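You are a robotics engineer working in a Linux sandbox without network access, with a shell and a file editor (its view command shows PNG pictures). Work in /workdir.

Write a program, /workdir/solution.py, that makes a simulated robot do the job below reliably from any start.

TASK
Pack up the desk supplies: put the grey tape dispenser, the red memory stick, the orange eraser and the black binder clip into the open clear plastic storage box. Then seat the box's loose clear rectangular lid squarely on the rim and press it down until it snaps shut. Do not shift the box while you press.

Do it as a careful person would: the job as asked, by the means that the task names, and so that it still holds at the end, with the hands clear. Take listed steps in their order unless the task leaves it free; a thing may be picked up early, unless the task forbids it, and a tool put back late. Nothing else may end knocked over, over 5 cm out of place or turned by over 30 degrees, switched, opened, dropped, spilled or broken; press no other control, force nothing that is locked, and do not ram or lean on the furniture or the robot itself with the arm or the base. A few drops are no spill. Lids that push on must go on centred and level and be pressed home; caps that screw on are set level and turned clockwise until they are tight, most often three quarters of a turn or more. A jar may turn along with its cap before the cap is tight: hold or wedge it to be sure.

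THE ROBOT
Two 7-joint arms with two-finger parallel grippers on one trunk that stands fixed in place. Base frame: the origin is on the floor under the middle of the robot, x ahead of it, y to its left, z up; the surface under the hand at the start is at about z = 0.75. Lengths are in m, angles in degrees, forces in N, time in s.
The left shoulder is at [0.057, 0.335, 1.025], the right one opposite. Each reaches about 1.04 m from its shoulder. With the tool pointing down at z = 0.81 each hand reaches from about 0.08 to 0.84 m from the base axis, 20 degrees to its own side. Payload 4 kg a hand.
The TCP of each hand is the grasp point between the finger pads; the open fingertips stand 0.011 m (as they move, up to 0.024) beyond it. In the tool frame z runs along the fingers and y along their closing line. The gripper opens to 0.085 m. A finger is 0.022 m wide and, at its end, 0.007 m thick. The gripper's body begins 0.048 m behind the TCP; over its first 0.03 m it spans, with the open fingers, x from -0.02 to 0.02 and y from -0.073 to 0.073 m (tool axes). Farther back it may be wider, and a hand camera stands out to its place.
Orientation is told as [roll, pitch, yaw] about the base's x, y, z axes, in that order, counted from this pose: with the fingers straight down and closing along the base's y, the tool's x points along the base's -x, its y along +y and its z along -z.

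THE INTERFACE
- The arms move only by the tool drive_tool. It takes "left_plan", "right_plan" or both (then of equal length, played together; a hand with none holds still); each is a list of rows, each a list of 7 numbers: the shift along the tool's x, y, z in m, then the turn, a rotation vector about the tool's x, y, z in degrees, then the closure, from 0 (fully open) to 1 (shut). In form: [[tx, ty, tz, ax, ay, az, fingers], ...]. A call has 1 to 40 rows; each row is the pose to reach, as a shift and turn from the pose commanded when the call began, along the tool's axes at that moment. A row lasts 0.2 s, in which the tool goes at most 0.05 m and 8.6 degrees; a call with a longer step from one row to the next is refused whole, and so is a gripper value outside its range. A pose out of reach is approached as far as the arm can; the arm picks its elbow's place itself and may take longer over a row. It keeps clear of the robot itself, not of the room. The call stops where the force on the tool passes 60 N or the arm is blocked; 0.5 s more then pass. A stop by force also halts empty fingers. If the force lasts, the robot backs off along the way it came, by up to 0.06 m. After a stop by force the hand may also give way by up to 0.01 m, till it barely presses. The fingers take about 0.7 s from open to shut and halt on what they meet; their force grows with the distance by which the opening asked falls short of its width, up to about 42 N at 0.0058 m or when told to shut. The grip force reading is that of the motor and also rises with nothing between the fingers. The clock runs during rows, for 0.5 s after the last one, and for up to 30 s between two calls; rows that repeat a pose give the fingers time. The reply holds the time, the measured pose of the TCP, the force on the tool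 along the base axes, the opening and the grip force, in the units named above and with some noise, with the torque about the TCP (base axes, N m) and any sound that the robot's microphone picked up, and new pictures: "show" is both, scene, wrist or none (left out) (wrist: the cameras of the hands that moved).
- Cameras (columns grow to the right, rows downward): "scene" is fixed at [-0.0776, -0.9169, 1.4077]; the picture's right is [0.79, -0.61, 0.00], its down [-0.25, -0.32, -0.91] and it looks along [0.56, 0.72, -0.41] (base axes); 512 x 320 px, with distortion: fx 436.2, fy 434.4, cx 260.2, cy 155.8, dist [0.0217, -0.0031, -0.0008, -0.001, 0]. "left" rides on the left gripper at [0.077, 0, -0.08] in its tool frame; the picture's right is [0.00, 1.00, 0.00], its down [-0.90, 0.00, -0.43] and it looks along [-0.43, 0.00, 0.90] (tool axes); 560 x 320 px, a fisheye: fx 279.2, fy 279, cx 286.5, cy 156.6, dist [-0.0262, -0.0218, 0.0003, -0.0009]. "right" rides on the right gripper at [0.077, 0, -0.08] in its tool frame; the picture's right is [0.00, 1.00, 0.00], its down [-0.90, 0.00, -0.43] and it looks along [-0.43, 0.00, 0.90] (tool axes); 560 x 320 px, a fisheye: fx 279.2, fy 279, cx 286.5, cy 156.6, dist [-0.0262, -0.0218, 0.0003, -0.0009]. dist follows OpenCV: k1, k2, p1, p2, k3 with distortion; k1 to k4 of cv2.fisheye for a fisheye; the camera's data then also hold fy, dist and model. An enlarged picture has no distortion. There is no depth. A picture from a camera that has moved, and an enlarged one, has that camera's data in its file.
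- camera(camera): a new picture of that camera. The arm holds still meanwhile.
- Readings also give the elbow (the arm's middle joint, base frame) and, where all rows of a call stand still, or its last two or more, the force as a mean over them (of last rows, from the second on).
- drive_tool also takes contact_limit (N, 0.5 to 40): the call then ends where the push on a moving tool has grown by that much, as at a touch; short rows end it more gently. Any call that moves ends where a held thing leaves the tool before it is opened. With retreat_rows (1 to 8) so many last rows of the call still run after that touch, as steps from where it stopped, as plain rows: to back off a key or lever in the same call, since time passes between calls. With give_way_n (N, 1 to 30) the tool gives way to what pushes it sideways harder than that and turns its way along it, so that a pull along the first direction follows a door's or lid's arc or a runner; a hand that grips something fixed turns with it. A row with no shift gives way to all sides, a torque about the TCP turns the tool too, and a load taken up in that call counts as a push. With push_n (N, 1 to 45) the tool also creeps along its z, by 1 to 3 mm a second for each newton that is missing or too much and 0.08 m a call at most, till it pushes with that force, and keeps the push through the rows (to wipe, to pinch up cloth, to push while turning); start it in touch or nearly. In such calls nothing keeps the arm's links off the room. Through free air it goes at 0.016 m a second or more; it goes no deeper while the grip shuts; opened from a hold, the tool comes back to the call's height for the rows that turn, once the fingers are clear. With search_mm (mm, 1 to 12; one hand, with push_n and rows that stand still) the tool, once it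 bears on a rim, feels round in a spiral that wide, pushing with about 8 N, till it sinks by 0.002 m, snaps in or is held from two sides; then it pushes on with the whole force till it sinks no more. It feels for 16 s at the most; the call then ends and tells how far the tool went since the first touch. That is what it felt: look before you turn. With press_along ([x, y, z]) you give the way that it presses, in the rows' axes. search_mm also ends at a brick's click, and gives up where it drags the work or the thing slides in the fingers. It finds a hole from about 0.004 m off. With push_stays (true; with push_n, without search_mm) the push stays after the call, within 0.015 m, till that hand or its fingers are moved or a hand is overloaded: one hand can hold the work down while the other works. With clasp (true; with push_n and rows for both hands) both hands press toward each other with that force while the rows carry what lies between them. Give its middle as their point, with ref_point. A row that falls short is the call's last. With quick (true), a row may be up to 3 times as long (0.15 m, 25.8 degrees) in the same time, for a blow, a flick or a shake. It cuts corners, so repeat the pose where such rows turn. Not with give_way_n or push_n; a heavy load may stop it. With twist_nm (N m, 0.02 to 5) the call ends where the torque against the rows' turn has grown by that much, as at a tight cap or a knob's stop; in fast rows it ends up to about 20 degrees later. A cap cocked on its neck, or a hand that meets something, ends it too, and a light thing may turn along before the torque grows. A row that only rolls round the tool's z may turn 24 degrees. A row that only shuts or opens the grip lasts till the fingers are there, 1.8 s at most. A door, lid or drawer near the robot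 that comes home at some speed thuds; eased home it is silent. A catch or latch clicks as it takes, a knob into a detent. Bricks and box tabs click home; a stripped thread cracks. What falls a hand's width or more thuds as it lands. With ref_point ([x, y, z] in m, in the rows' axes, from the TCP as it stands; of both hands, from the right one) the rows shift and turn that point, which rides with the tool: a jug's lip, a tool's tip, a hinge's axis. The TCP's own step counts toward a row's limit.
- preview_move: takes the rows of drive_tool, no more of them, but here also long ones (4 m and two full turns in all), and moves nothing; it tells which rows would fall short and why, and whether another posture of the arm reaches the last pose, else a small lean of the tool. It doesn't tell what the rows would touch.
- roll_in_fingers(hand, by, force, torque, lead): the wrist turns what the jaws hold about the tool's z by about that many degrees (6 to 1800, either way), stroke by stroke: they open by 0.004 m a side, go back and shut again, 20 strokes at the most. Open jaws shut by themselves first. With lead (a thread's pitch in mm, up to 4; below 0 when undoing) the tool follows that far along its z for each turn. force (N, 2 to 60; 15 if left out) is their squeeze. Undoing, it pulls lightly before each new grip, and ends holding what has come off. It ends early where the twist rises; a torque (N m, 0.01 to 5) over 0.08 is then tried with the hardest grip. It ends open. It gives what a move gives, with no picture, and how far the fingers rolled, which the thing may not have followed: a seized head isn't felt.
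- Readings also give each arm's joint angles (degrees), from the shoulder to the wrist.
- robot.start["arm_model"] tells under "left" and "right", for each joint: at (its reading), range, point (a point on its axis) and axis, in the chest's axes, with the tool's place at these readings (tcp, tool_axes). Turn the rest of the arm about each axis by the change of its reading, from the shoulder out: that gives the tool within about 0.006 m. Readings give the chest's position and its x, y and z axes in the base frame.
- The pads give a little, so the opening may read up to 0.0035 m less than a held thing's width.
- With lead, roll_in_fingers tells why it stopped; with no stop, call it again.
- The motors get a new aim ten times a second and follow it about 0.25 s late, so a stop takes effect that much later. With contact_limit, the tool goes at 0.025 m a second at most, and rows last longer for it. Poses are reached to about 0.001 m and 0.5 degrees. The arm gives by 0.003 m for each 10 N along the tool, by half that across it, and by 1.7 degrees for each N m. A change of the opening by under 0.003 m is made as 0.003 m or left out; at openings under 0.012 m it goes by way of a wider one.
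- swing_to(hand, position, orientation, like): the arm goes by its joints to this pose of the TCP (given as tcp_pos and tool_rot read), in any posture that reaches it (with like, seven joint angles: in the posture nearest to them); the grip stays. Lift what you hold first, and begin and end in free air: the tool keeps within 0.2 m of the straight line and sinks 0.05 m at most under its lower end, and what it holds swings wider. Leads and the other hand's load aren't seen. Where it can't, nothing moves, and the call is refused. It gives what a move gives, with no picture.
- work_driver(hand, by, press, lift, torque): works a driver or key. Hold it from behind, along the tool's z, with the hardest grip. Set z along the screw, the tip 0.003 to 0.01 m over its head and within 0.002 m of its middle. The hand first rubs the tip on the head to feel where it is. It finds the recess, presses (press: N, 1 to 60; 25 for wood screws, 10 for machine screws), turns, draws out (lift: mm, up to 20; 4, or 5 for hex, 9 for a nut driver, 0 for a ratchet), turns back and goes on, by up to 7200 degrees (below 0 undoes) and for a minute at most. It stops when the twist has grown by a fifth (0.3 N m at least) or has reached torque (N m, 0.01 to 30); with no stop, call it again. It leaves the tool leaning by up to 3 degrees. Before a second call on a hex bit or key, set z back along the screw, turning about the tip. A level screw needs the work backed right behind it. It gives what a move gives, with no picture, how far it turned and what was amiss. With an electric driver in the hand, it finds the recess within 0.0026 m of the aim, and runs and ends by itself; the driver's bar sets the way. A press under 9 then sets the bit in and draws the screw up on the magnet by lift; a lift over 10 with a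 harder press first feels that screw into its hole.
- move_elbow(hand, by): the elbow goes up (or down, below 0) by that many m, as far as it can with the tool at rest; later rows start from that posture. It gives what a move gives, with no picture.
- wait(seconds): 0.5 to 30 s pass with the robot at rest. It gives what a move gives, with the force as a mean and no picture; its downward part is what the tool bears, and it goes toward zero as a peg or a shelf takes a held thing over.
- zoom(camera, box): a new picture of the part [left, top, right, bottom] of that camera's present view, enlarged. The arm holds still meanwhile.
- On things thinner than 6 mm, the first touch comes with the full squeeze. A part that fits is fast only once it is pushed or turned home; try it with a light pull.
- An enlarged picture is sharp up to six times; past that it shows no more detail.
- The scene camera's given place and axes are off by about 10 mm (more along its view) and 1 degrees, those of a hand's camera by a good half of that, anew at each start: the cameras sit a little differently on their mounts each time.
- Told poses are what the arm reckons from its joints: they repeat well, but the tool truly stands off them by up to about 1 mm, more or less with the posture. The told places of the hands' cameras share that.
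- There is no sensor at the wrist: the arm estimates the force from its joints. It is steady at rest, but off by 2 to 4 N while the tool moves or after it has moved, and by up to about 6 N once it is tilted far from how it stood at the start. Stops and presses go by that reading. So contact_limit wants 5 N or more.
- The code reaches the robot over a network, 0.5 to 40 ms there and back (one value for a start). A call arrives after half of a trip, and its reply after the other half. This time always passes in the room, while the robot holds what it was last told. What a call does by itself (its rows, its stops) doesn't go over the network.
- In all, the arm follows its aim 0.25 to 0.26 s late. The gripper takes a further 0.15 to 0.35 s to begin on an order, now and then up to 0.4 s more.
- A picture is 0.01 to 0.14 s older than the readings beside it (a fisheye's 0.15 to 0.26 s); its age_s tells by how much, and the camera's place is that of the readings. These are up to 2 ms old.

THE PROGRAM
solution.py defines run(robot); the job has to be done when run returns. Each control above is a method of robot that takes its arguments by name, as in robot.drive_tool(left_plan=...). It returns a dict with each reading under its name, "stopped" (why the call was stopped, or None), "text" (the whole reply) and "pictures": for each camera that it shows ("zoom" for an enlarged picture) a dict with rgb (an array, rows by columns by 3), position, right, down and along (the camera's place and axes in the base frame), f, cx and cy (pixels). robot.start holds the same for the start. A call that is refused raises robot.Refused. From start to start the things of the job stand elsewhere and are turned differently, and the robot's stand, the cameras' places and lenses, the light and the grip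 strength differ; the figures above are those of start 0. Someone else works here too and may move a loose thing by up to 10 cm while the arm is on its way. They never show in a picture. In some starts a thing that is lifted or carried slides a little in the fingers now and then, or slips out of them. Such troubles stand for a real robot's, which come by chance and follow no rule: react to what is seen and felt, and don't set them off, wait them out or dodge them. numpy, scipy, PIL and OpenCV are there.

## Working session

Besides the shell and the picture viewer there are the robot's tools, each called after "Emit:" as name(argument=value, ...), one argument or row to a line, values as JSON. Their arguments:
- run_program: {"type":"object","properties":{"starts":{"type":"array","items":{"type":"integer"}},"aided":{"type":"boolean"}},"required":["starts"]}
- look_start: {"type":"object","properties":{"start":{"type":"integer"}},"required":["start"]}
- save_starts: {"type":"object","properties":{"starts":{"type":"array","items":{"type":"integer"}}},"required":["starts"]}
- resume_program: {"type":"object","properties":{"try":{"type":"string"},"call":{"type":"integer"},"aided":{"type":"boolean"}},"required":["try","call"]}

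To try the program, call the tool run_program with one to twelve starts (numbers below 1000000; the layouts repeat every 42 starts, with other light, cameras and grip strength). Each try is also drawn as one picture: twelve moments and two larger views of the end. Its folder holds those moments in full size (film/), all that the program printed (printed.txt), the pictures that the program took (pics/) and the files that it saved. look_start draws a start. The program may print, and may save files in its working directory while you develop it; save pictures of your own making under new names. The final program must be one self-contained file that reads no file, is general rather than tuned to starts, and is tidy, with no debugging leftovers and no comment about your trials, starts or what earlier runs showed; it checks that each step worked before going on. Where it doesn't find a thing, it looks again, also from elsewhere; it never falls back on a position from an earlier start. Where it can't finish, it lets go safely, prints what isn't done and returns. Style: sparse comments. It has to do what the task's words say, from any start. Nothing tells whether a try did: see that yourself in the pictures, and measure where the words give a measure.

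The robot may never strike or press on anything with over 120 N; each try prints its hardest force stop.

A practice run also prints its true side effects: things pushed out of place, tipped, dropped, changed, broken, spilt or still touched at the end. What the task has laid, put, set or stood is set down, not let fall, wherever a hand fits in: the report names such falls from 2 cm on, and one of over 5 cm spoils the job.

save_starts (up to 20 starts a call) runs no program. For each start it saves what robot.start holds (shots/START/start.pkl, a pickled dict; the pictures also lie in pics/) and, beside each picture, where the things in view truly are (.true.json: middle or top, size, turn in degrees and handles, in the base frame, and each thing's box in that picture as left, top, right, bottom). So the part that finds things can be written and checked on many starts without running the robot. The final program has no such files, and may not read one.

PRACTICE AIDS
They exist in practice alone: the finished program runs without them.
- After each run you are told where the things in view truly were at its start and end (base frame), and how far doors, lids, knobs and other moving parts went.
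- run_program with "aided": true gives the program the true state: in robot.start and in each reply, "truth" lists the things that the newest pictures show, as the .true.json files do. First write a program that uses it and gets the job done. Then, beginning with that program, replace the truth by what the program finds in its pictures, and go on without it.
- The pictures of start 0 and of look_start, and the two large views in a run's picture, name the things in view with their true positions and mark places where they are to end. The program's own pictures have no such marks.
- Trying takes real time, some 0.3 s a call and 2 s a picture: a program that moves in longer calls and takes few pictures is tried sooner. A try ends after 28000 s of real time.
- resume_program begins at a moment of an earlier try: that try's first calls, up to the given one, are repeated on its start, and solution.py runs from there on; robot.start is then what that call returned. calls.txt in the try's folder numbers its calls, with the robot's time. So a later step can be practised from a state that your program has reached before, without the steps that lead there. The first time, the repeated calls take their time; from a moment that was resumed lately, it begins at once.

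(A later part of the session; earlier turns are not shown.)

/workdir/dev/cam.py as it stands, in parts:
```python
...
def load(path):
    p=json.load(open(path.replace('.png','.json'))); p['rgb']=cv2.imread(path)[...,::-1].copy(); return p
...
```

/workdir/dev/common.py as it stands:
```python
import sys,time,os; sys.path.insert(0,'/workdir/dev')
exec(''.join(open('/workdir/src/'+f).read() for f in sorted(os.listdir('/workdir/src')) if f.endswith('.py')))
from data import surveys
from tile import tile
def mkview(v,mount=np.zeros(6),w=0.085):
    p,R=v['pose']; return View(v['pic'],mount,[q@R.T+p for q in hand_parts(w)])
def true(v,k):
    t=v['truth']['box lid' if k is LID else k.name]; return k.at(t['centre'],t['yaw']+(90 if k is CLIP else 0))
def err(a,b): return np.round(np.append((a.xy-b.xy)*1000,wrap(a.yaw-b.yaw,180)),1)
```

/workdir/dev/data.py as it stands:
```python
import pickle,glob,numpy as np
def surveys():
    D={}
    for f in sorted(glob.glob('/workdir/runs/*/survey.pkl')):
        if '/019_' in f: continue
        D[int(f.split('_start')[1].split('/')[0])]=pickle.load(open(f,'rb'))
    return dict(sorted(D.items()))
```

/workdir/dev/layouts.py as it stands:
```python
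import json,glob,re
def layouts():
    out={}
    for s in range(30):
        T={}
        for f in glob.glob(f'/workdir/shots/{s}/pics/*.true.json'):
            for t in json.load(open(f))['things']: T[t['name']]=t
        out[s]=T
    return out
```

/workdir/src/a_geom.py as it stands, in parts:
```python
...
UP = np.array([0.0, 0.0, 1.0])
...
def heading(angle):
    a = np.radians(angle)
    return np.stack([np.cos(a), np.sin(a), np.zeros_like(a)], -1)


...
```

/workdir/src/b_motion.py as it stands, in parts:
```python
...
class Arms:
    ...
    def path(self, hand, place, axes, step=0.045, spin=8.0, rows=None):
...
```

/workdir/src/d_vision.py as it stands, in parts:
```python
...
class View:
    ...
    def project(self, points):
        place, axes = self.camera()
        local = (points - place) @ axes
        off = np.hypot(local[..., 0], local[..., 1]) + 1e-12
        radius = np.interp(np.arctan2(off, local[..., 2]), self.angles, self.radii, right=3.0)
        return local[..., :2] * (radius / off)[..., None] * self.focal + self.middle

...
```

View /workdir/start0/pics/000_scene.png

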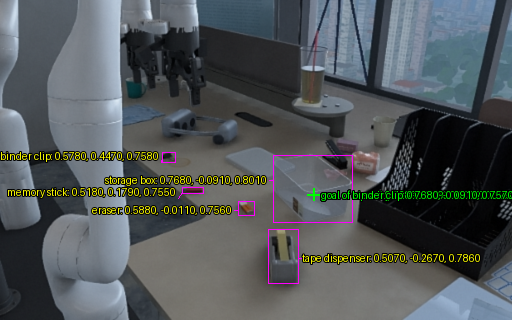

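```bash
cd /workdir; cat > dev/t_lay.py <<'E'
import sys; sys.path.insert(0,'/workdir/dev')
from layouts import layouts
L=layouts()
for s,T in L.items():
    txt=f'{s:2d} '
    for n in ('storage box','box lid','tape dispenser','memory stick','eraser','binder clip'):
        t=T.get(n)
        txt+=f"{n[:3]} ({t['centre'][0]:.2f},{t['centre'][1]:+.2f}){t['yaw']:5.0f} | " if t else f'{n[:3]} ---------------- | '
    print(txt)
E
python dev/t_lay.py; ls runs/020_start0 runs/020_start0/film | head -40; cat runs/020_start0/calls.txt | head -20
```

```text
 0 sto (0.77,-0.09) -104 | box ---------------- | tap (0.51,-0.27)   55 | mem (0.52,+0.18)  144 | era (0.59,-0.01)   78 | bin (0.58,+0.45) -168 | 
 1 sto (0.76,-0.13)    5 | box ---------------- | tap (0.56,-0.39) -157 | mem (0.70,+0.23) -164 | era (0.73,-0.29)  173 | bin (0.73,+0.13)  146 | 
 2 sto (0.84,-0.01)   53 | box ---------------- | tap (0.63,-0.26)  171 | mem (0.61,+0.21)  132 | era (0.64,+0.01)   41 | bin (0.69,+0.22) -100 | 
 3 sto (0.77,-0.09)  103 | box ---------------- | tap (0.57,-0.16)  123 | mem (0.59,+0.34)  -53 | era (0.72,-0.30)   84 | bin (0.52,+0.12) -150 | 
 4 sto (0.79,-0.05)   41 | box ---------------- | tap (0.69,-0.38)  -35 | mem (0.62,+0.12)    2 | era (0.56,-0.08)  114 | bin (0.59,+0.23)  125 | 
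 5 sto (0.72,-0.04)  148 | box ---------------- | tap (0.70,-0.26)  128 | mem (0.58,+0.31)   50 | era (0.53,+0.00)   63 | bin (0.64,+0.13) -137 | 
 6 sto (0.76,-0.03)  144 | box ---------------- | tap (0.64,-0.41) -169 | mem (0.51,+0.34)   20 | era (0.58,-0.21)  157 | bin (0.57,+0.49)  109 | 
 7 sto (0.73,-0.11)  -23 | box ---------------- | tap (0.57,-0.35)  122 | mem (0.60,+0.28)  -27 | era (0.70,-0.40)  -84 | bin (0.71,+0.06)    2 | 
 8 sto (0.83,-0.09)   86 | box ---------------- | tap (0.54,-0.36) -161 | mem (0.54,+0.28) -128 | era (0.65,-0.04) -168 | bin (0.56,+0.18)   -3 | 
 9 sto (0.83,-0.10) -156 | box ---------------- | tap (0.69,-0.45)   31 | mem (0.59,+0.18) -155 | era (0.63,-0.11)  123 | bin (0.74,+0.31) -144 | 
10 sto (0.82,-0.13)   -2 | box ---------------- | tap (0.60,-0.41) -111 | mem (0.58,+0.09) -101 | era (0.80,-0.26)  178 | bin (0.66,+0.36)   94 | 
11 sto (0.79,-0.10) -165 | box ---------------- | tap (0.70,-0.34)   20 | mem (0.53,+0.18) -106 | era (0.49,-0.15) -103 | bin (0.69,+0.33) -138 | 
12 sto (0.76,-0.06)   27 | box ---------------- | tap (0.49,-0.24)   48 | mem (0.55,+0.21) -144 | era (0.64,-0.23) -172 | bin (0.68,+0.33)   48 | 
13 sto (0.75,-0.04)   93 | box ---------------- | tap (0.50,-0.21)  -74 | mem (0.70,+0.35)  108 | era (0.59,+0.04)  -16 | bin (0.65,+0.18)  107 | 
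14 sto (0.77,-0.08)   -2 | box ---------------- | tap (0.54,-0.51)  -40 | mem (0.70,+0.14) -120 | era (0.57,-0.22)  113 | bin (0.53,+0.16) -105 | 
15 sto (0.84,-0.14) -112 | box ---------------- | tap (0.60,-0.47)  145 | mem (0.60,+0.23)  178 | era (0.61,-0.23)  -55 | bin (0.65,+0.38)    2 | 
16 sto (0.65,-0.14)   87 | box ---------------- | tap (0.69,-0.40)  109 | mem (0.68,+0.22)  164 | era (0.52,-0.23) -102 | bin (0.59,+0.03)  153 | 
17 sto (0.57,+0.02)   -9 | box ---------------- | tap (0.50,-0.32)  -38 | mem (0.61,+0.20)   14 | era (0.57,-0.18) -148 | bin (0.63,+0.38)   15 | 
18 sto (0.74,-0.06)  155 | box ---------------- | tap (0.52,-0.44)  131 | mem (0.56,+0.28)  128 | era (0.51,-0.12)  -62 | bin (0.53,+0.17)    6 | 
19 sto (0.80,-0.07)  130 | box ---------------- | tap (0.70,-0.40)   19 | mem (0.56,+0.31) -133 | era (0.51,-0.06)   41 | bin (0.56,+0.44)  -44 | 
20 sto (0.75,+0.01)    2 | box ---------------- | tap (0.56,-0.34)  -30 | mem (0.52,+0.24)  -85 | era (0.56,-0.13) -128 | bin (0.57,+0.31)  -72 | 
21 sto (0.59,-0.09)   -3 | box ---------------- | tap (0.63,-0.42)   -9 | mem (0.60,+0.09)  -19 | era (0.56,-0.22) -102 | bin (0.52,+0.38) -127 | 
22 sto (0.79,-0.09) -174 | box ---------------- | tap (0.52,-0.36)   70 | mem (0.55,+0.06)   32 | era (0.76,-0.23) -150 | bin (0.67,+0.20) -102 | 
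23 sto (0.67,-0.05)   69 | box ---------------- | tap (0.66,-0.44) -179 | mem (0.55,+0.32)  101 | era (0.53,-0.24)  -65 | bin (0.62,+0.18)  125 | 
24 sto (0.78,-0.09)  172 | box ---------------- | tap (0.66,-0.29) -168 | mem (0.70,+0.23)   77 | era (0.54,-0.02)   88 | bin (0.55,+0.42)   15 | 
25 sto (0.78,-0.03)  -22 | box ---------------- | tap (0.61,-0.32)  -23 | mem (0.75,+0.16)   90 | era (0.57,-0.20)    1 | bin (0.57,+0.28)  137 | 
26 sto (0.73,+0.01)   91 | box ---------------- | tap (0.54,-0.34) -174 | mem (0.53,+0.39)  -16 | era (0.72,-0.25)   69 | bin (0.66,+0.33)  111 | 
27 sto (0.81,-0.02)  102 | box ---------------- | tap (0.69,-0.27)  124 | mem (0.51,+0.20)  144 | era (0.53,-0.24)   88 | bin (0.57,+0.41)  -79 | 
28 sto (0.71,-0.12) -158 | box ---------------- | tap (0.55,-0.47)  127 | mem (0.62,+0.10)  -71 | era (0.56,-0.34) -102 | bin (0.55,+0.13)  -50 | 
29 sto (0.79,-0.07) -175 | box ---------------- | tap (0.65,-0.30)   20 | mem (0.56,+0.14)  -70 | era (0.63,-0.19)   73 | bin (0.56,+0.34)  -42 | 
runs/020_start0:
calls.txt
film
film.png
pics
printed.txt
solution.py
survey.pkl

runs/020_start0/film:
00_0s.png
01_8s.png
02_16s.png
03_16s.png
04_24s.png
05_30s.png
06_38s.png
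07_45s.png
08_51s.png
09_51s.png
10_58s.png
11_58s.png
1 8.1 s swing_to
2 16.0 s swing_to
3 16.0 s camera
4 16.0 s camera
5 17.9 s drive_tool
6 20.8 s drive_tool
7 20.8 s camera
8 23.8 s drive_tool
9 23.8 s camera
10 26.7 s drive_tool
11 26.8 s camera
12 29.7 s drive_tool
13 29.7 s camera
14 32.1 s drive_tool
15 32.1 s camera
16 34.3 s drive_tool
17 34.3 s camera
18 37.9 s drive_tool
19 37.9 s camera
20 41.8 s drive_tool
```

```bash
cd /workdir; python - <<'E'
import pickle
s=pickle.load(open('shots/0/start.pkl','rb'))
for h in ('left','right'):
    m=s['arm_model'][h]
    print(h,[j['range'] for j in m['joints']] if 'joints' in m else m)
E
cat dev/t_cal.py | head -40; cat dev/tile.py
cat > dev/t_rack.py <<'E'
exec(open('/workdir/dev/common.py').read())
import pickle
D=surveys(); M=pickle.load(open('/workdir/dev/mounts.pkl','rb'))
V=[v for v in D[0] if v['hand']=='right']
ims=[np.array(v['pic']['rgb']) for v in V]
print([ (v['tag'],np.round(v['pic']['position'],2)) for v in V])
im=np.vstack([np.hstack(ims[0:2]),np.hstack(ims[2:4]),np.hstack(ims[4:6])])
cv2.imwrite('/workdir/viz/rack.png',np.clip((im[...,::-1]/255.)**0.6*255,0,255).astype(np.uint8))
E
python dev/t_rack.py
```

```text
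left {'at': [-30.2, 15.56, -63.89, 85.31, 14.0, 87.64, 146.6], 'range': [[-175.0, 175.0], [-126.0, 126.0], [-175.0, 175.0], [2.0, 145.0], [-175.0, 175.0], [-117.0, 117.0], [-175.0, 175.0]], 'point': [[0.06, 0.33, -0.1284], [0.0573, 0.3346, 0.0], [0.1029, 0.3686, 0.2027], [0.1483, 0.3917, 0.4069], [0.3189, 0.2719, 0.4003], [0.4071, 0.2136, 0.3962], [0.4074, 0.2133, 0.2287]], 'axis': [[0.0, 0.0, -1.0], [-0.5031, 0.8642, 0.0], [0.2319, 0.135, 0.9633], [0.5262, 0.8155, -0.2409], [0.8344, -0.5498, -0.0389], [0.5503, 0.835, 0.0008], [0.0023, -0.0006, -1.0]], 'slides': [False, False, False, False, False, False, False], 'tcp': [0.4078, 0.2132, 0.0867], 'tool_axes': [[-1.0, -0.0003, -0.0023], [-0.0003, 1.0, -0.0006], [0.0023, -0.0006, -1.0]]}
right {'at': [37.22, 10.07, -0.78, 76.28, 0.1, 93.65, 141.9], 'range': [[-175.0, 175.0], [-126.0, 126.0], [-175.0, 175.0], [2.0, 145.0], [-175.0, 175.0], [-117.0, 117.0], [-175.0, 175.0]], 'point': [[0.06, -0.33, -0.1284], [0.0633, -0.3343, 0.0], [0.0964, -0.3171, 0.2071], [0.1218, -0.2898, 0.4143], [0.2818, -0.1568, 0.4276], [0.365, -0.0916, 0.4344], [0.3648, -0.0914, 0.2669]], 'axis': [[0.0, 0.0, 1.0], [-0.6048, 0.7963, 0.0], [-0.1392, -0.1057, -0.9846], [-0.6155, 0.7881, 0.0024], [-0.7866, -0.6142, -0.0638], [-0.6154, 0.7882, 0.0007], [0.0004, -0.0006, 1.0]], 'slides': [False, False, False, False, False, False, False], 'tcp': [0.3648, -0.0913, 0.1249], 'tool_axes': [[-1.0, 0.002, 0.0004], [0.002, 1.0, 0.0006], [-0.0004, 0.0006, -1.0]]}
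exec(open('/workdir/dev/common.py').read())
np.set_printoptions(suppress=True,linewidth=200,precision=1)
D=surveys(); M={}; E=[]
for s,V in D.items():
    txt=f'{s:2d}'; F={}
    for h,tag,K in (('left','lid',LID),('right','box',BOX)):
        sv=mkview([v for v in V if v['hand']==h][0])
        g=search_outline(sv,K,(0.72,0.25 if h=='left' else -0.1),(0.27,0.3))
        vs=[mkview(v) for v in V if v['hand']==h and v['tag']==tag]+[sv]
        T=true(V[-1],K)
        f,q=fit_outline(vs,g,True); fit=fit_outline.last
        M[s,h]=vs[0].mount; F[h]=f
        txt+=f' | {err(f,T)} q{q:.2f} sw{fit.x[3]:4.1f} roll{fit.x[9]:4.1f}'
    v=mkview([v for v in V if v['hand']=='left' and v['tag']=='box'][0],M[s,'left'])
    f,q=fit_outline([v],F['right'])
    v=mkview([v for v in V if v['hand']=='right' and v['tag']=='box'][1],M[s,'right'])
    f2,q2=fit_outline([v],F['left'])
    print(txt,'box by left',err(f,F['right']),round(q,2),'lid by right',err(f2,F['left']),round(q2,2))
import pickle; pickle.dump(M,open('/workdir/dev/mounts.pkl','wb'))
import sys,cv2,numpy as np
def tile(fs,cols,out,w=560,h=None):
    ims=[]
    for f in fs:
        im=cv2.imread(f) if isinstance(f,str) else f
        hh=h or 320
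        s=min(w/im.shape[1],hh/im.shape[0]); im=cv2.resize(im,None,fx=s,fy=s,interpolation=cv2.INTER_CUBIC if s>=1 else cv2.INTER_AREA)
        c=np.zeros((hh,w,3),np.uint8); c[:im.shape[0],:im.shape[1]]=im[:hh,:w]
        if isinstance(f,str): cv2.putText(c,f.split('/')[-1][:-4],(3,15),0,.5,(0,255,255),1)
        ims.append(c)
    while len(ims)%cols: ims.append(np.zeros_like(ims[0]))
    cv2.imwrite(out,np.vstack([np.hstack(ims[i:i+cols]) for i in range(0,len(ims),cols)]))
if __name__=='__main__':
    tile(sys.argv[5:],int(sys.argv[2]),sys.argv[1],int(sys.argv[3]),int(sys.argv[4]))
[('survey', array([ 0.68, -0.24,  1.21])), ('box', array([ 0.74, -0.1 ,  1.12])), ('box', array([ 0.77, -0.09,  1.19])), ('box', array([ 0.74, -0.1 ,  1.12])), ('box', array([ 0.77, -0.09,  1.06])), ('eraser', array([ 0.59, -0.01,  1.02])), ('tape dispenser', array([ 0.51, -0.27,  1.05]))]
```

View /workdir/viz/rack.png

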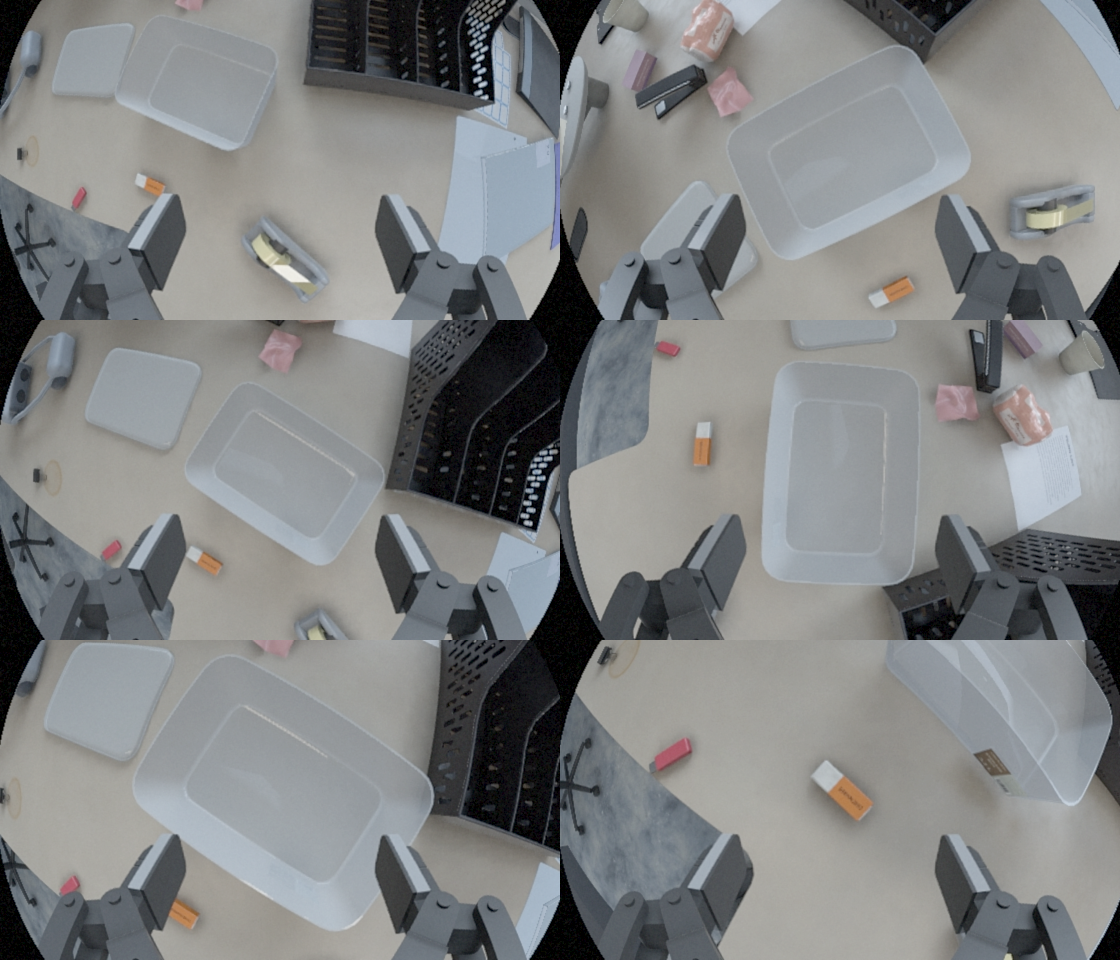

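```bash
cd /workdir; cat > dev/t_rack.py <<'E'
exec(open('/workdir/dev/common.py').read())
import pickle
D=surveys(); M=pickle.load(open('/workdir/dev/mounts.pkl','rb'))
out=[]
for s,k,h in ((0,2,'right'),(0,-1,'left'),(5,2,'right')):
    V=[v for v in D[s] if v['hand']==h]
    v=mkview(V[k],M[s,h]); rgb=np.array(V[k]['pic']['rgb'])
    # plane through left wall
    o=np.array([0.943,-0.414,0])+0.165*heading(94.0)-0.125*heading(4.0)
    u,z=np.meshgrid(np.arange(-0.1,0.35,0.001),np.arange(1.1,0.72,-0.001))
    P=o+u[...,None]*heading(4.0)+z[...,None]*UP
    im=cv2.remap(rgb,v.project(P).astype(np.float32),None,cv2.INTER_LINEAR)
    im=np.clip((im[...,::-1]/255.)**0.5*255,0,255).astype(np.uint8).copy()
    for a in np.arange(-0.1,0.35,0.05): cv2.line(im,(int(round((a+0.1)*1000)),0),(int(round((a+0.1)*1000)),380),(0,255,255) if abs(a)<1e-6 else (0,120,0),1)
    for a in np.arange(0.75,1.1,0.05): cv2.line(im,(0,int(round((1.1-a)*1000))),(450,int(round((1.1-a)*1000))),(0,120,0),1)
    out.append(im)
cv2.imwrite('/workdir/viz/rack.png',np.hstack(out))
E
python dev/t_rack.py
```

```text
(no output)
```

View /workdir/viz/rack.png

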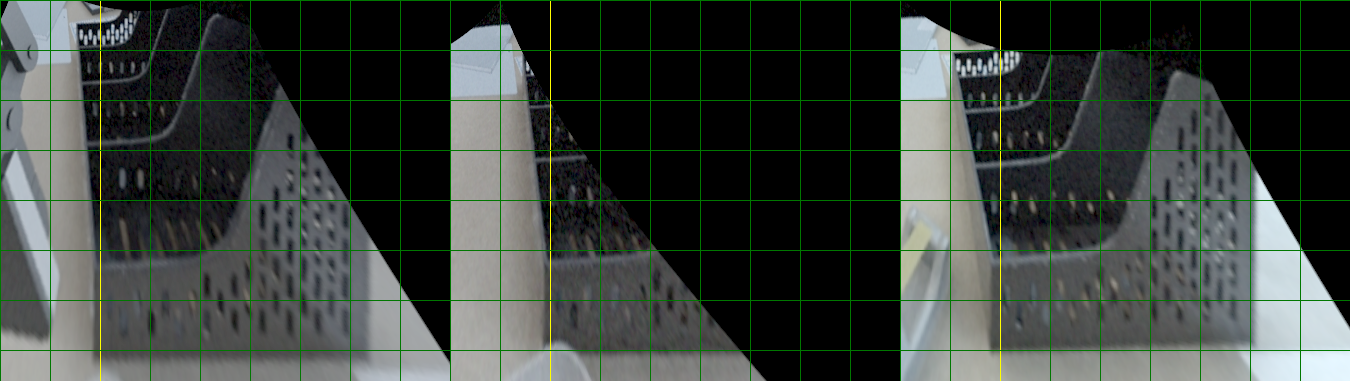

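```bash
cd /workdir; for r in 015 016 017 018; do echo "=== $r"; awk '/^def run/,0' runs/${r}_start0/solution.py | cut -c1-220; grep -E "REL|PROBE|snap|TRUE|stopped" runs/${r}_start0/printed.txt | cut -c1-170 | tail -22; done
```

```text
=== 015
def run(robot):
    b=Bot(robot); b.g={'left':1,'right':1}
    c,y=lid(robot.start)
    r=carry(b,c,[0,0,0.001],0,show='wrist'); rep(r)
    for i in range(4):
        r=carry(b,c,[0,0.08*(-1)**(i+1),0],0,show='wrist')
        if not rep(r): return
    for i in range(4):
        r=carry(b,c,[0,0.08*(-1)**(i+1),0],0,F=0,show='wrist')
        if not rep(r): return
    B=np.array([0.768,-0.091,0.873]); c,y=lid(r)
    r=carry(b,c,B-c,-14,show='wrist'); rep(r)
REL 45.4 [0.646, 0.217, 0.873] -90.0 [0.866, 0.881] [ 0.0054 -0.0039 -0.0237] 0.2504
REL 47.5 [0.646, 0.138, 0.872] -89.0 [0.863, 0.881] [ 0.0055 -0.0033 -0.0236] 0.2491
REL 49.6 [0.647, 0.217, 0.873] -90.0 [0.865, 0.88] [ 0.0057 -0.0041 -0.0232] 0.2491
REL 51.8 [0.645, 0.142, 0.87] -89.0 [0.864, 0.875] [ 0.0048  0.0005 -0.0262] 0.2422
REL 53.9 [0.647, 0.221, 0.87] -89.0 [0.863, 0.876] [ 0.0056 -0.0001 -0.0263] 0.2416
REL 56.1 [0.645, 0.141, 0.868] -89.0 [0.862, 0.875] [ 0.0046 -0.0003 -0.0272] 0.2412
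REL 58.2 [0.647, 0.221, 0.869] -89.0 [0.863, 0.876] [ 0.005  -0.     -0.0272] 0.2418
REL 60.4 [0.646, 0.142, 0.868] -89.0 [0.862, 0.875] [ 0.0053  0.0005 -0.0272] 0.2415
REL 62.5 [0.647, 0.221, 0.87] -89.0 [0.863, 0.876] [ 0.0052  0.     -0.0262] 0.2415
REL 69.8 [0.767, -0.089, 0.87] -104.0 [0.853, 0.887] [ 0.0044 -0.0014 -0.0268] 0.2408
=== 016
def run(robot):
    b=Bot(robot); b.g={'left':1,'right':1}
    c=np.array([0.643,0.223,0.755]); ax=89
    b.go('left',*hand_at(c,ax,1,30,0.02,0.9))
    b.go('right',[0.55,-0.05,1.05],att(270,30,0))
    b.go('right',*hand_at(c,ax,-1,30,0.02,0.9))
    b.go2(hand_at(c,ax,1,30,0.012,0.765),hand_at(c,ax,-1,30,0.012,0.765))
    b.go2(hand_at(c,ax,1,30,0.012,0.7512),hand_at(c,ax,-1,30,0.012,0.7512),step=0.005)
    r=b.go2(hand_at(c,ax,1,30,0.002,0.7512),hand_at(c,ax,-1,30,0.002,0.7512),step=0.003,show='both'); rep(r)
    for i in range(3):
        r=squeeze(b,ax,0.002,show='wrist'); rep(r)
    r=rigid(b,c,[0,0,0.12],show='wrist'); rep(r)
    for i in range(4):
        r=rigid(b,c,[0,0.08*(-1)**(i+1),0],0,show='wrist')
        if not rep(r): return
    B=np.array([0.768,-0.091,0.873]); c,y=lid(r)
    r=rigid(b,c,B-c,-104-y,show='both'); rep(r)
REL 38.4 [0.643, 0.223, 0.755] -91.0 [0.75, 0.76] [ 0.0081  0.0002 -0.0212] 0.2619
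REL 39.3 [0.643, 0.222, 0.755] -91.0 [0.75, 0.76] [ 0.0077 -0.0012 -0.0213] 0.258
REL 40.2 [0.643, 0.222, 0.755] -91.0 [0.75, 0.76] [ 0.0074 -0.0007 -0.0212] 0.2574
REL 41.2 [0.644, 0.222, 0.755] -91.0 [0.75, 0.76] [ 0.0083 -0.001  -0.0212] 0.2572
REL 43.5 [0.644, 0.221, 0.874] -91.0 [0.868, 0.881] [ 0.0079 -0.0011 -0.0213] 0.2572
REL 45.3 [0.644, 0.141, 0.875] -91.0 [0.868, 0.881] [ 0.0081 -0.0014 -0.0208] 0.2574
REL 47.0 [0.644, 0.221, 0.875] -91.0 [0.868, 0.881] [ 0.0077 -0.0014 -0.0207] 0.2574
REL 48.7 [0.643, 0.142, 0.874] -91.0 [0.868, 0.881] [ 0.0078 -0.0007 -0.0218] 0.2573
REL 50.5 [0.644, 0.221, 0.875] -91.0 [0.868, 0.881] [ 0.0082 -0.0012 -0.0209] 0.2573
REL 56.2 [0.767, -0.09, 0.872] -104.0 [0.865, 0.879] [ 0.0073 -0.0032 -0.0215] 0.2577
=== 017
def run(robot):
    b=Bot(robot); b.g={'left':1,'right':1}
    B=np.array([0.768,-0.091,0.873]); u=dirv(76)
    for i in range(5):
        c,y=lid(b.last)
        r=rigid(b,c,[B[0]-c[0],B[1]-c[1],-0.005],step=0.002,show='wrist'); rep(r); tr(r,'storage box')
    r=squeeze(b,76,-0.014,show='wrist'); rep(r)
    r=rigid(b,c,[0,0,0.06],show='wrist'); rep(r)
    b.go('left',[0.6,0.25,1.0])
    b.go('right',b.cmd['right'][0]+[0,0,0.01],att(180,25,0))
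    for s in (-0.09,0.09,0):
        probe(b,'right',(B+s*u)[:2]); b.go('right',b.cmd['right'][0]+0.03*Z)
    probe(b,'right',B[:2])
    for f in (10,15,20,25,30,40):
        r=b.play({'right':[b.cmd['right']]*8},push_n=f,press_along=[*map(float,b.cmd['right'][1].T@-Z)],show='wrist'); print(f,r['right_tcp_pos']); tr(r,'box lid','storage box')
    b.go('right',b.cmd['right'][0]+0.05*Z)
    probe(b,'right',B[:2]); r=b.go('right',b.cmd['right'][0]+0.08*Z,show='both');tr(r,'box lid','storage box')
    stopped in row 14 (right hand): the force on the tool changed by as much as was asked; the commanded pose now lies on the row's line, as far along as the tool got
PROBE [ 0.79  -0.004] 0.855 [0.3, 0.2, 1.4]
    stopped in row 14 (right hand): the force on the tool changed by as much as was asked; the commanded pose now lies on the row's line, as far along as the tool got
PROBE [ 0.768 -0.091] 0.8551 [0.7, -0.5, 2.0]
    stopped in row 14 (right hand): the force on the tool changed by as much as was asked; the commanded pose now lies on the row's line, as far along as the tool got
PROBE [ 0.768 -0.091] 0.8552 [-0.7, -1.0, 2.8]
   TRUE box lid ([0.769, -0.091, 0.851], -104.0, 0, [0.846, 0.856])
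   TRUE storage box ([0.769, -0.091, 0.801], -104.0, 0, [0.75, 0.852])
   TRUE box lid ([0.769, -0.091, 0.851], -104.0, 0, [0.846, 0.856])
   TRUE storage box ([0.769, -0.091, 0.801], -104.0, 0, [0.75, 0.852])
   TRUE box lid ([0.77, -0.091, 0.851], -104.0, 0, [0.846, 0.856])
   TRUE storage box ([0.77, -0.09, 0.801], -104.0, 0, [0.75, 0.852])
   TRUE box lid ([0.771, -0.09, 0.851], -104.0, 0, [0.846, 0.856])
   TRUE storage box ([0.771, -0.09, 0.801], -104.0, 0, [0.75, 0.852])
   TRUE box lid ([0.771, -0.09, 0.851], -104.0, 0, [0.846, 0.856])
   TRUE storage box ([0.772, -0.09, 0.801], -104.0, 0, [0.75, 0.852])
   TRUE box lid ([0.773, -0.09, 0.851], -104.0, 0, [0.846, 0.856])
   TRUE storage box ([0.773, -0.089, 0.801], -104.0, 0, [0.75, 0.852])
    stopped in row 4 (right hand): the force on the tool changed by as much as was asked; the commanded pose now lies on the row's line, as far along as the tool got
PROBE [ 0.768 -0.091] 0.8551 [0.5, -0.5, 2.5]
   TRUE box lid ([0.768, -0.091, 0.851], -104.0, 0, [0.846, 0.856])
   TRUE storage box ([0.768, -0.091, 0.801], -104.0, 0, [0.75, 0.852])
=== 018
def run(robot):
    b=Bot(robot); b.g={'left':1,'right':1}
    B=np.array([0.768,-0.091,0.864]); u=dirv(76); v=dirv(-14)
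    for du,dv,dy in ((0,2,0),(0,3,0),(0,4,0),(0,-3,0),(0,6,0),(2,0,0),(3,0,0),(4,0,0),(-3,0,0),(6,0,0),(0,0,2),(0,0,3)):
        for k in range(2):
            c,y=lid(b.last); T=B+(du*u+dv*v)/1000
            r=rigid(b,c,T-c,(-104.3+dy-y) if abs(-104.3+dy-y)>0.8 else 0,step=0.005,show='wrist' if k else 'none')
            if not k: b.last['truth']=robot.camera(camera='right')['truth']
        c0,y0=lid(r)
        r=rigid(b,c,[0,0,-0.011],step=0.003,show='wrist'); c,y=lid(r)
        t=truth(r,'box lid'); bx=truth(r,'storage box')
        print((du,dv,dy),'before',np.round([(c0-B)@u*1000,(c0-B)@v*1000],1),y0,'after',np.round([(c-B)@u*1000,(c-B)@v*1000],1),y,t['foot_top_z'],r['left_ft_force'],r['right_ft_force'],bx['centre'],bx['yaw'])
        r=rigid(b,c,[0,0,0.011],step=0.003); b.last['truth']=robot.camera(camera='right')['truth']
```

```bash
cd /workdir; grep -E "before|snap" runs/018_start0/printed.txt | cut -c1-220; echo; grep -E "REL|snap|^[lr] " runs/017_start0/printed.txt | cut -c1-200 | head -24
```

```text
(0, 2, 0) before [0.5 1.9] -104.0 after [0.7 2.9] -105.0 [0.846, 0.862] [1.1, 4.1, 1.5] [-2.4, -4.7, 3.9] [0.768, -0.091, 0.801] -104.0
(0, 3, 0) before [-0.2  3.2] -105.0 after [-0.2  3.2] -104.0 [0.845, 0.863] [0.8, 2.9, 0.6] [-2.1, -5.1, 1.4] [0.768, -0.091, 0.801] -104.0
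(0, 4, 0) before [-0.   4.1] -104.0 after [-0.2  3.2] -104.0 [0.844, 0.862] [1.4, 4.0, -0.6] [-1.5, -5.7, 1.4] [0.768, -0.091, 0.801] -104.0
(0, -3, 0) before [ 0.2 -3.2] -104.0 after [ 0.2 -3.2] -104.0 [0.846, 0.863] [1.4, 3.9, 0.9] [-0.2, -6.0, 2.0] [0.768, -0.091, 0.801] -104.0
(0, 6, 0) before [0.5 6.1] -104.0 after [-0.7  5.3] -105.0 [0.844, 0.863] [2.8, 4.6, 0.0] [-1.2, -5.1, 0.5] [0.768, -0.091, 0.801] -104.0
(2, 0, 0) before [3.2 0.2] -105.0 after [2.4 1.5] -104.0 [0.852, 0.862] [1.4, 4.3, 0.6] [0.2, -5.1, 3.9] [0.768, -0.091, 0.801] -104.0
(3, 0, 0) before [3.2 0.2] -104.0 after [3.2 0.2] -104.0 [0.848, 0.862] [0.2, 2.8, -1.4] [-1.5, -6.0, 3.3] [0.768, -0.091, 0.801] -104.0
(4, 0, 0) before [4.1 0. ] -105.0 after [4.1 0. ] -104.0 [0.847, 0.862] [1.9, 4.5, -0.7] [-1.3, -6.0, 3.5] [0.768, -0.091, 0.801] -104.0
(-3, 0, 0) before [-3.2 -0.2] -104.0 after [-3.2 -0.2] -105.0 [0.85, 0.862] [1.7, 4.8, 2.4] [-0.1, -5.0, 0.1] [0.768, -0.091, 0.801] -104.0
(6, 0, 0) before [ 6.1 -0.5] -105.0 after [ 6.1 -0.5] -105.0 [0.848, 0.862] [-0.3, 4.2, -1.4] [-1.6, -6.5, 3.7] [0.768, -0.091, 0.801] -104.0
(0, 0, 2) before [0. 0.] -103.0 after [0.2 1. ] -103.0 [0.852, 0.862] [1.2, 2.9, 1.8] [-1.6, -4.8, 3.2] [0.768, -0.091, 0.801] -104.0
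(0, 0, 3) before [0. 0.] -101.0 after [0. 0.] -101.0 [0.852, 0.862] [1.2, 4.9, 3.7] [-1.0, -5.1, 1.6] [0.768, -0.091, 0.801] -104.0

l [0.7904 0.0369 0.8885] [  29.9    0.3 -103.6] -> [ 0.3 -0.   0.7] [1.0, 4.0, -0.5] 0.0 [31, 54, 16, 57, -12, 40, -94]
r [ 0.7287 -0.2133  0.8886] [ 2.970e+01 -1.000e-01 -1.041e+02] -> [-0.2 -0.1  0. ] [-2.1, -5.1, -0.4] 0.0 [24, 42, 13, 83, 12, 30, 51]
REL 57.6 [0.768, -0.091, 0.865] -105.0 [0.858, 0.871] [ 0.0084 -0.0028 -0.0239] 0.2579
l [0.7904 0.0369 0.8835] [  29.9    0.3 -103.6] -> [ 1.  -0.3  0.5] [1.5, 4.4, -0.9] 0.0 [30, 55, 16, 57, -12, 39, -94]
r [ 0.7287 -0.2133  0.8836] [ 2.970e+01 -1.000e-01 -1.041e+02] -> [ 0.4  0.  -0.1] [-1.7, -5.2, -0.1] 0.0 [24, 43, 13, 83, 12, 30, 51]
REL 58.9 [0.769, -0.091, 0.86] -105.0 [0.853, 0.866] [ 0.0088 -0.0026 -0.0238] 0.2575
l [0.7894 0.0369 0.8785] [  29.9    0.3 -103.6] -> [ 0.9 -0.3  1.2] [0.9, 4.6, 0.8] 0.0 [31, 55, 16, 58, -12, 39, -94]
r [ 0.7277 -0.2133  0.8786] [ 2.970e+01 -1.000e-01 -1.041e+02] -> [ 0.7 -0.1 -0.4] [-2.3, -6.3, 0.8] 0.0 [24, 43, 13, 83, 12, 29, 50]
REL 60.2 [0.768, -0.091, 0.855] -105.0 [0.847, 0.862] [ 0.0087 -0.0026 -0.024 ] 0.2576
l [0.7894 0.0369 0.8735] [  29.9    0.3 -103.6] -> [ 0.5 -0.1  1.3] [1.7, 4.7, 0.5] 0.0 [31, 55, 16, 59, -12, 38, -94]
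r [ 0.7277 -0.2133  0.8736] [ 2.970e+01 -1.000e-01 -1.041e+02] -> [0.8 0.  2.2] [-2.6, -7.0, 4.1] 0.0 [24, 44, 14, 83, 12, 28, 49]
REL 61.6 [0.768, -0.091, 0.851] -104.0 [0.846, 0.857] [ 0.0088 -0.0028 -0.0243] 0.2575
l [0.7894 0.0369 0.8685] [  29.9    0.3 -103.6] -> [ 0.9 -0.5  3.7] [1.2, 5.3, 3.4] 0.0 [31, 55, 16, 59, -12, 37, -93]
r [ 0.7277 -0.2133  0.8686] [ 2.970e+01 -1.000e-01 -1.041e+02] -> [ 1.1 -0.4  2. ] [-0.3, -5.6, 3.1] 0.0 [24, 44, 14, 84, 12, 28, 49]
REL 62.9 [0.768, -0.092, 0.851] -104.0 [0.846, 0.856] [ 0.0085 -0.0033 -0.0204] 0.2576
l [0.7928 0.0505 0.8685] [  29.9    0.3 -103.6] -> [-0.8 -4.5  0.9] [0.2, -0.5, -0.6] 0.0 [29, 55, 15, 60, -12, 36, -92]
r [ 0.7243 -0.2269  0.8686] [ 2.970e+01 -1.000e-01 -1.041e+02] -> [ 0.7  4.1 -0.2] [0.4, -0.8, 1.5] 0.0 [23, 44, 13, 85, 12, 26, 50]
    heard: snap
REL 65.8 [0.768, -0.092, 0.851] -104.0 [0.846, 0.856] [ 0.0095 -0.0036 -0.0179] 0.277
l [0.7928 0.0505 0.9285] [  29.9    0.3 -103.6] -> [-1.2 -4.1  1.3] [0.4, 1.0, -0.8] 0.0 [29, 52, 16, 55, -12, 44, -92]
r [ 0.7243 -0.2269  0.9286] [ 2.970e+01 -1.000e-01 -1.041e+02] -> [-0.   4.   0.4] [0.4, -0.7, -0.8] 0.0 [22, 39, 11, 82, 12, 34, 52]
REL 67.3 [0.768, -0.092, 0.851] -104.0 [0.846, 0.856] [ 0.0101 -0.0038 -0.0784] 0.2776
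l [0.6  0.25 1.  ] [  29.9    0.3 -103.6] -> [ 0.7 -1.6 -0.2] [0.5, 0.4, -0.5] 0.0 [14, 17, 10, 104, -15, 30, -70]
r [ 0.7243 -0.2269  0.9386] [  0.  25. 180.] -> [ 0.2  4.  -0.4] [0.4, -1.1, 0.4] 0.0 [24, 39, 23, 78, -16, 40, 1]
```

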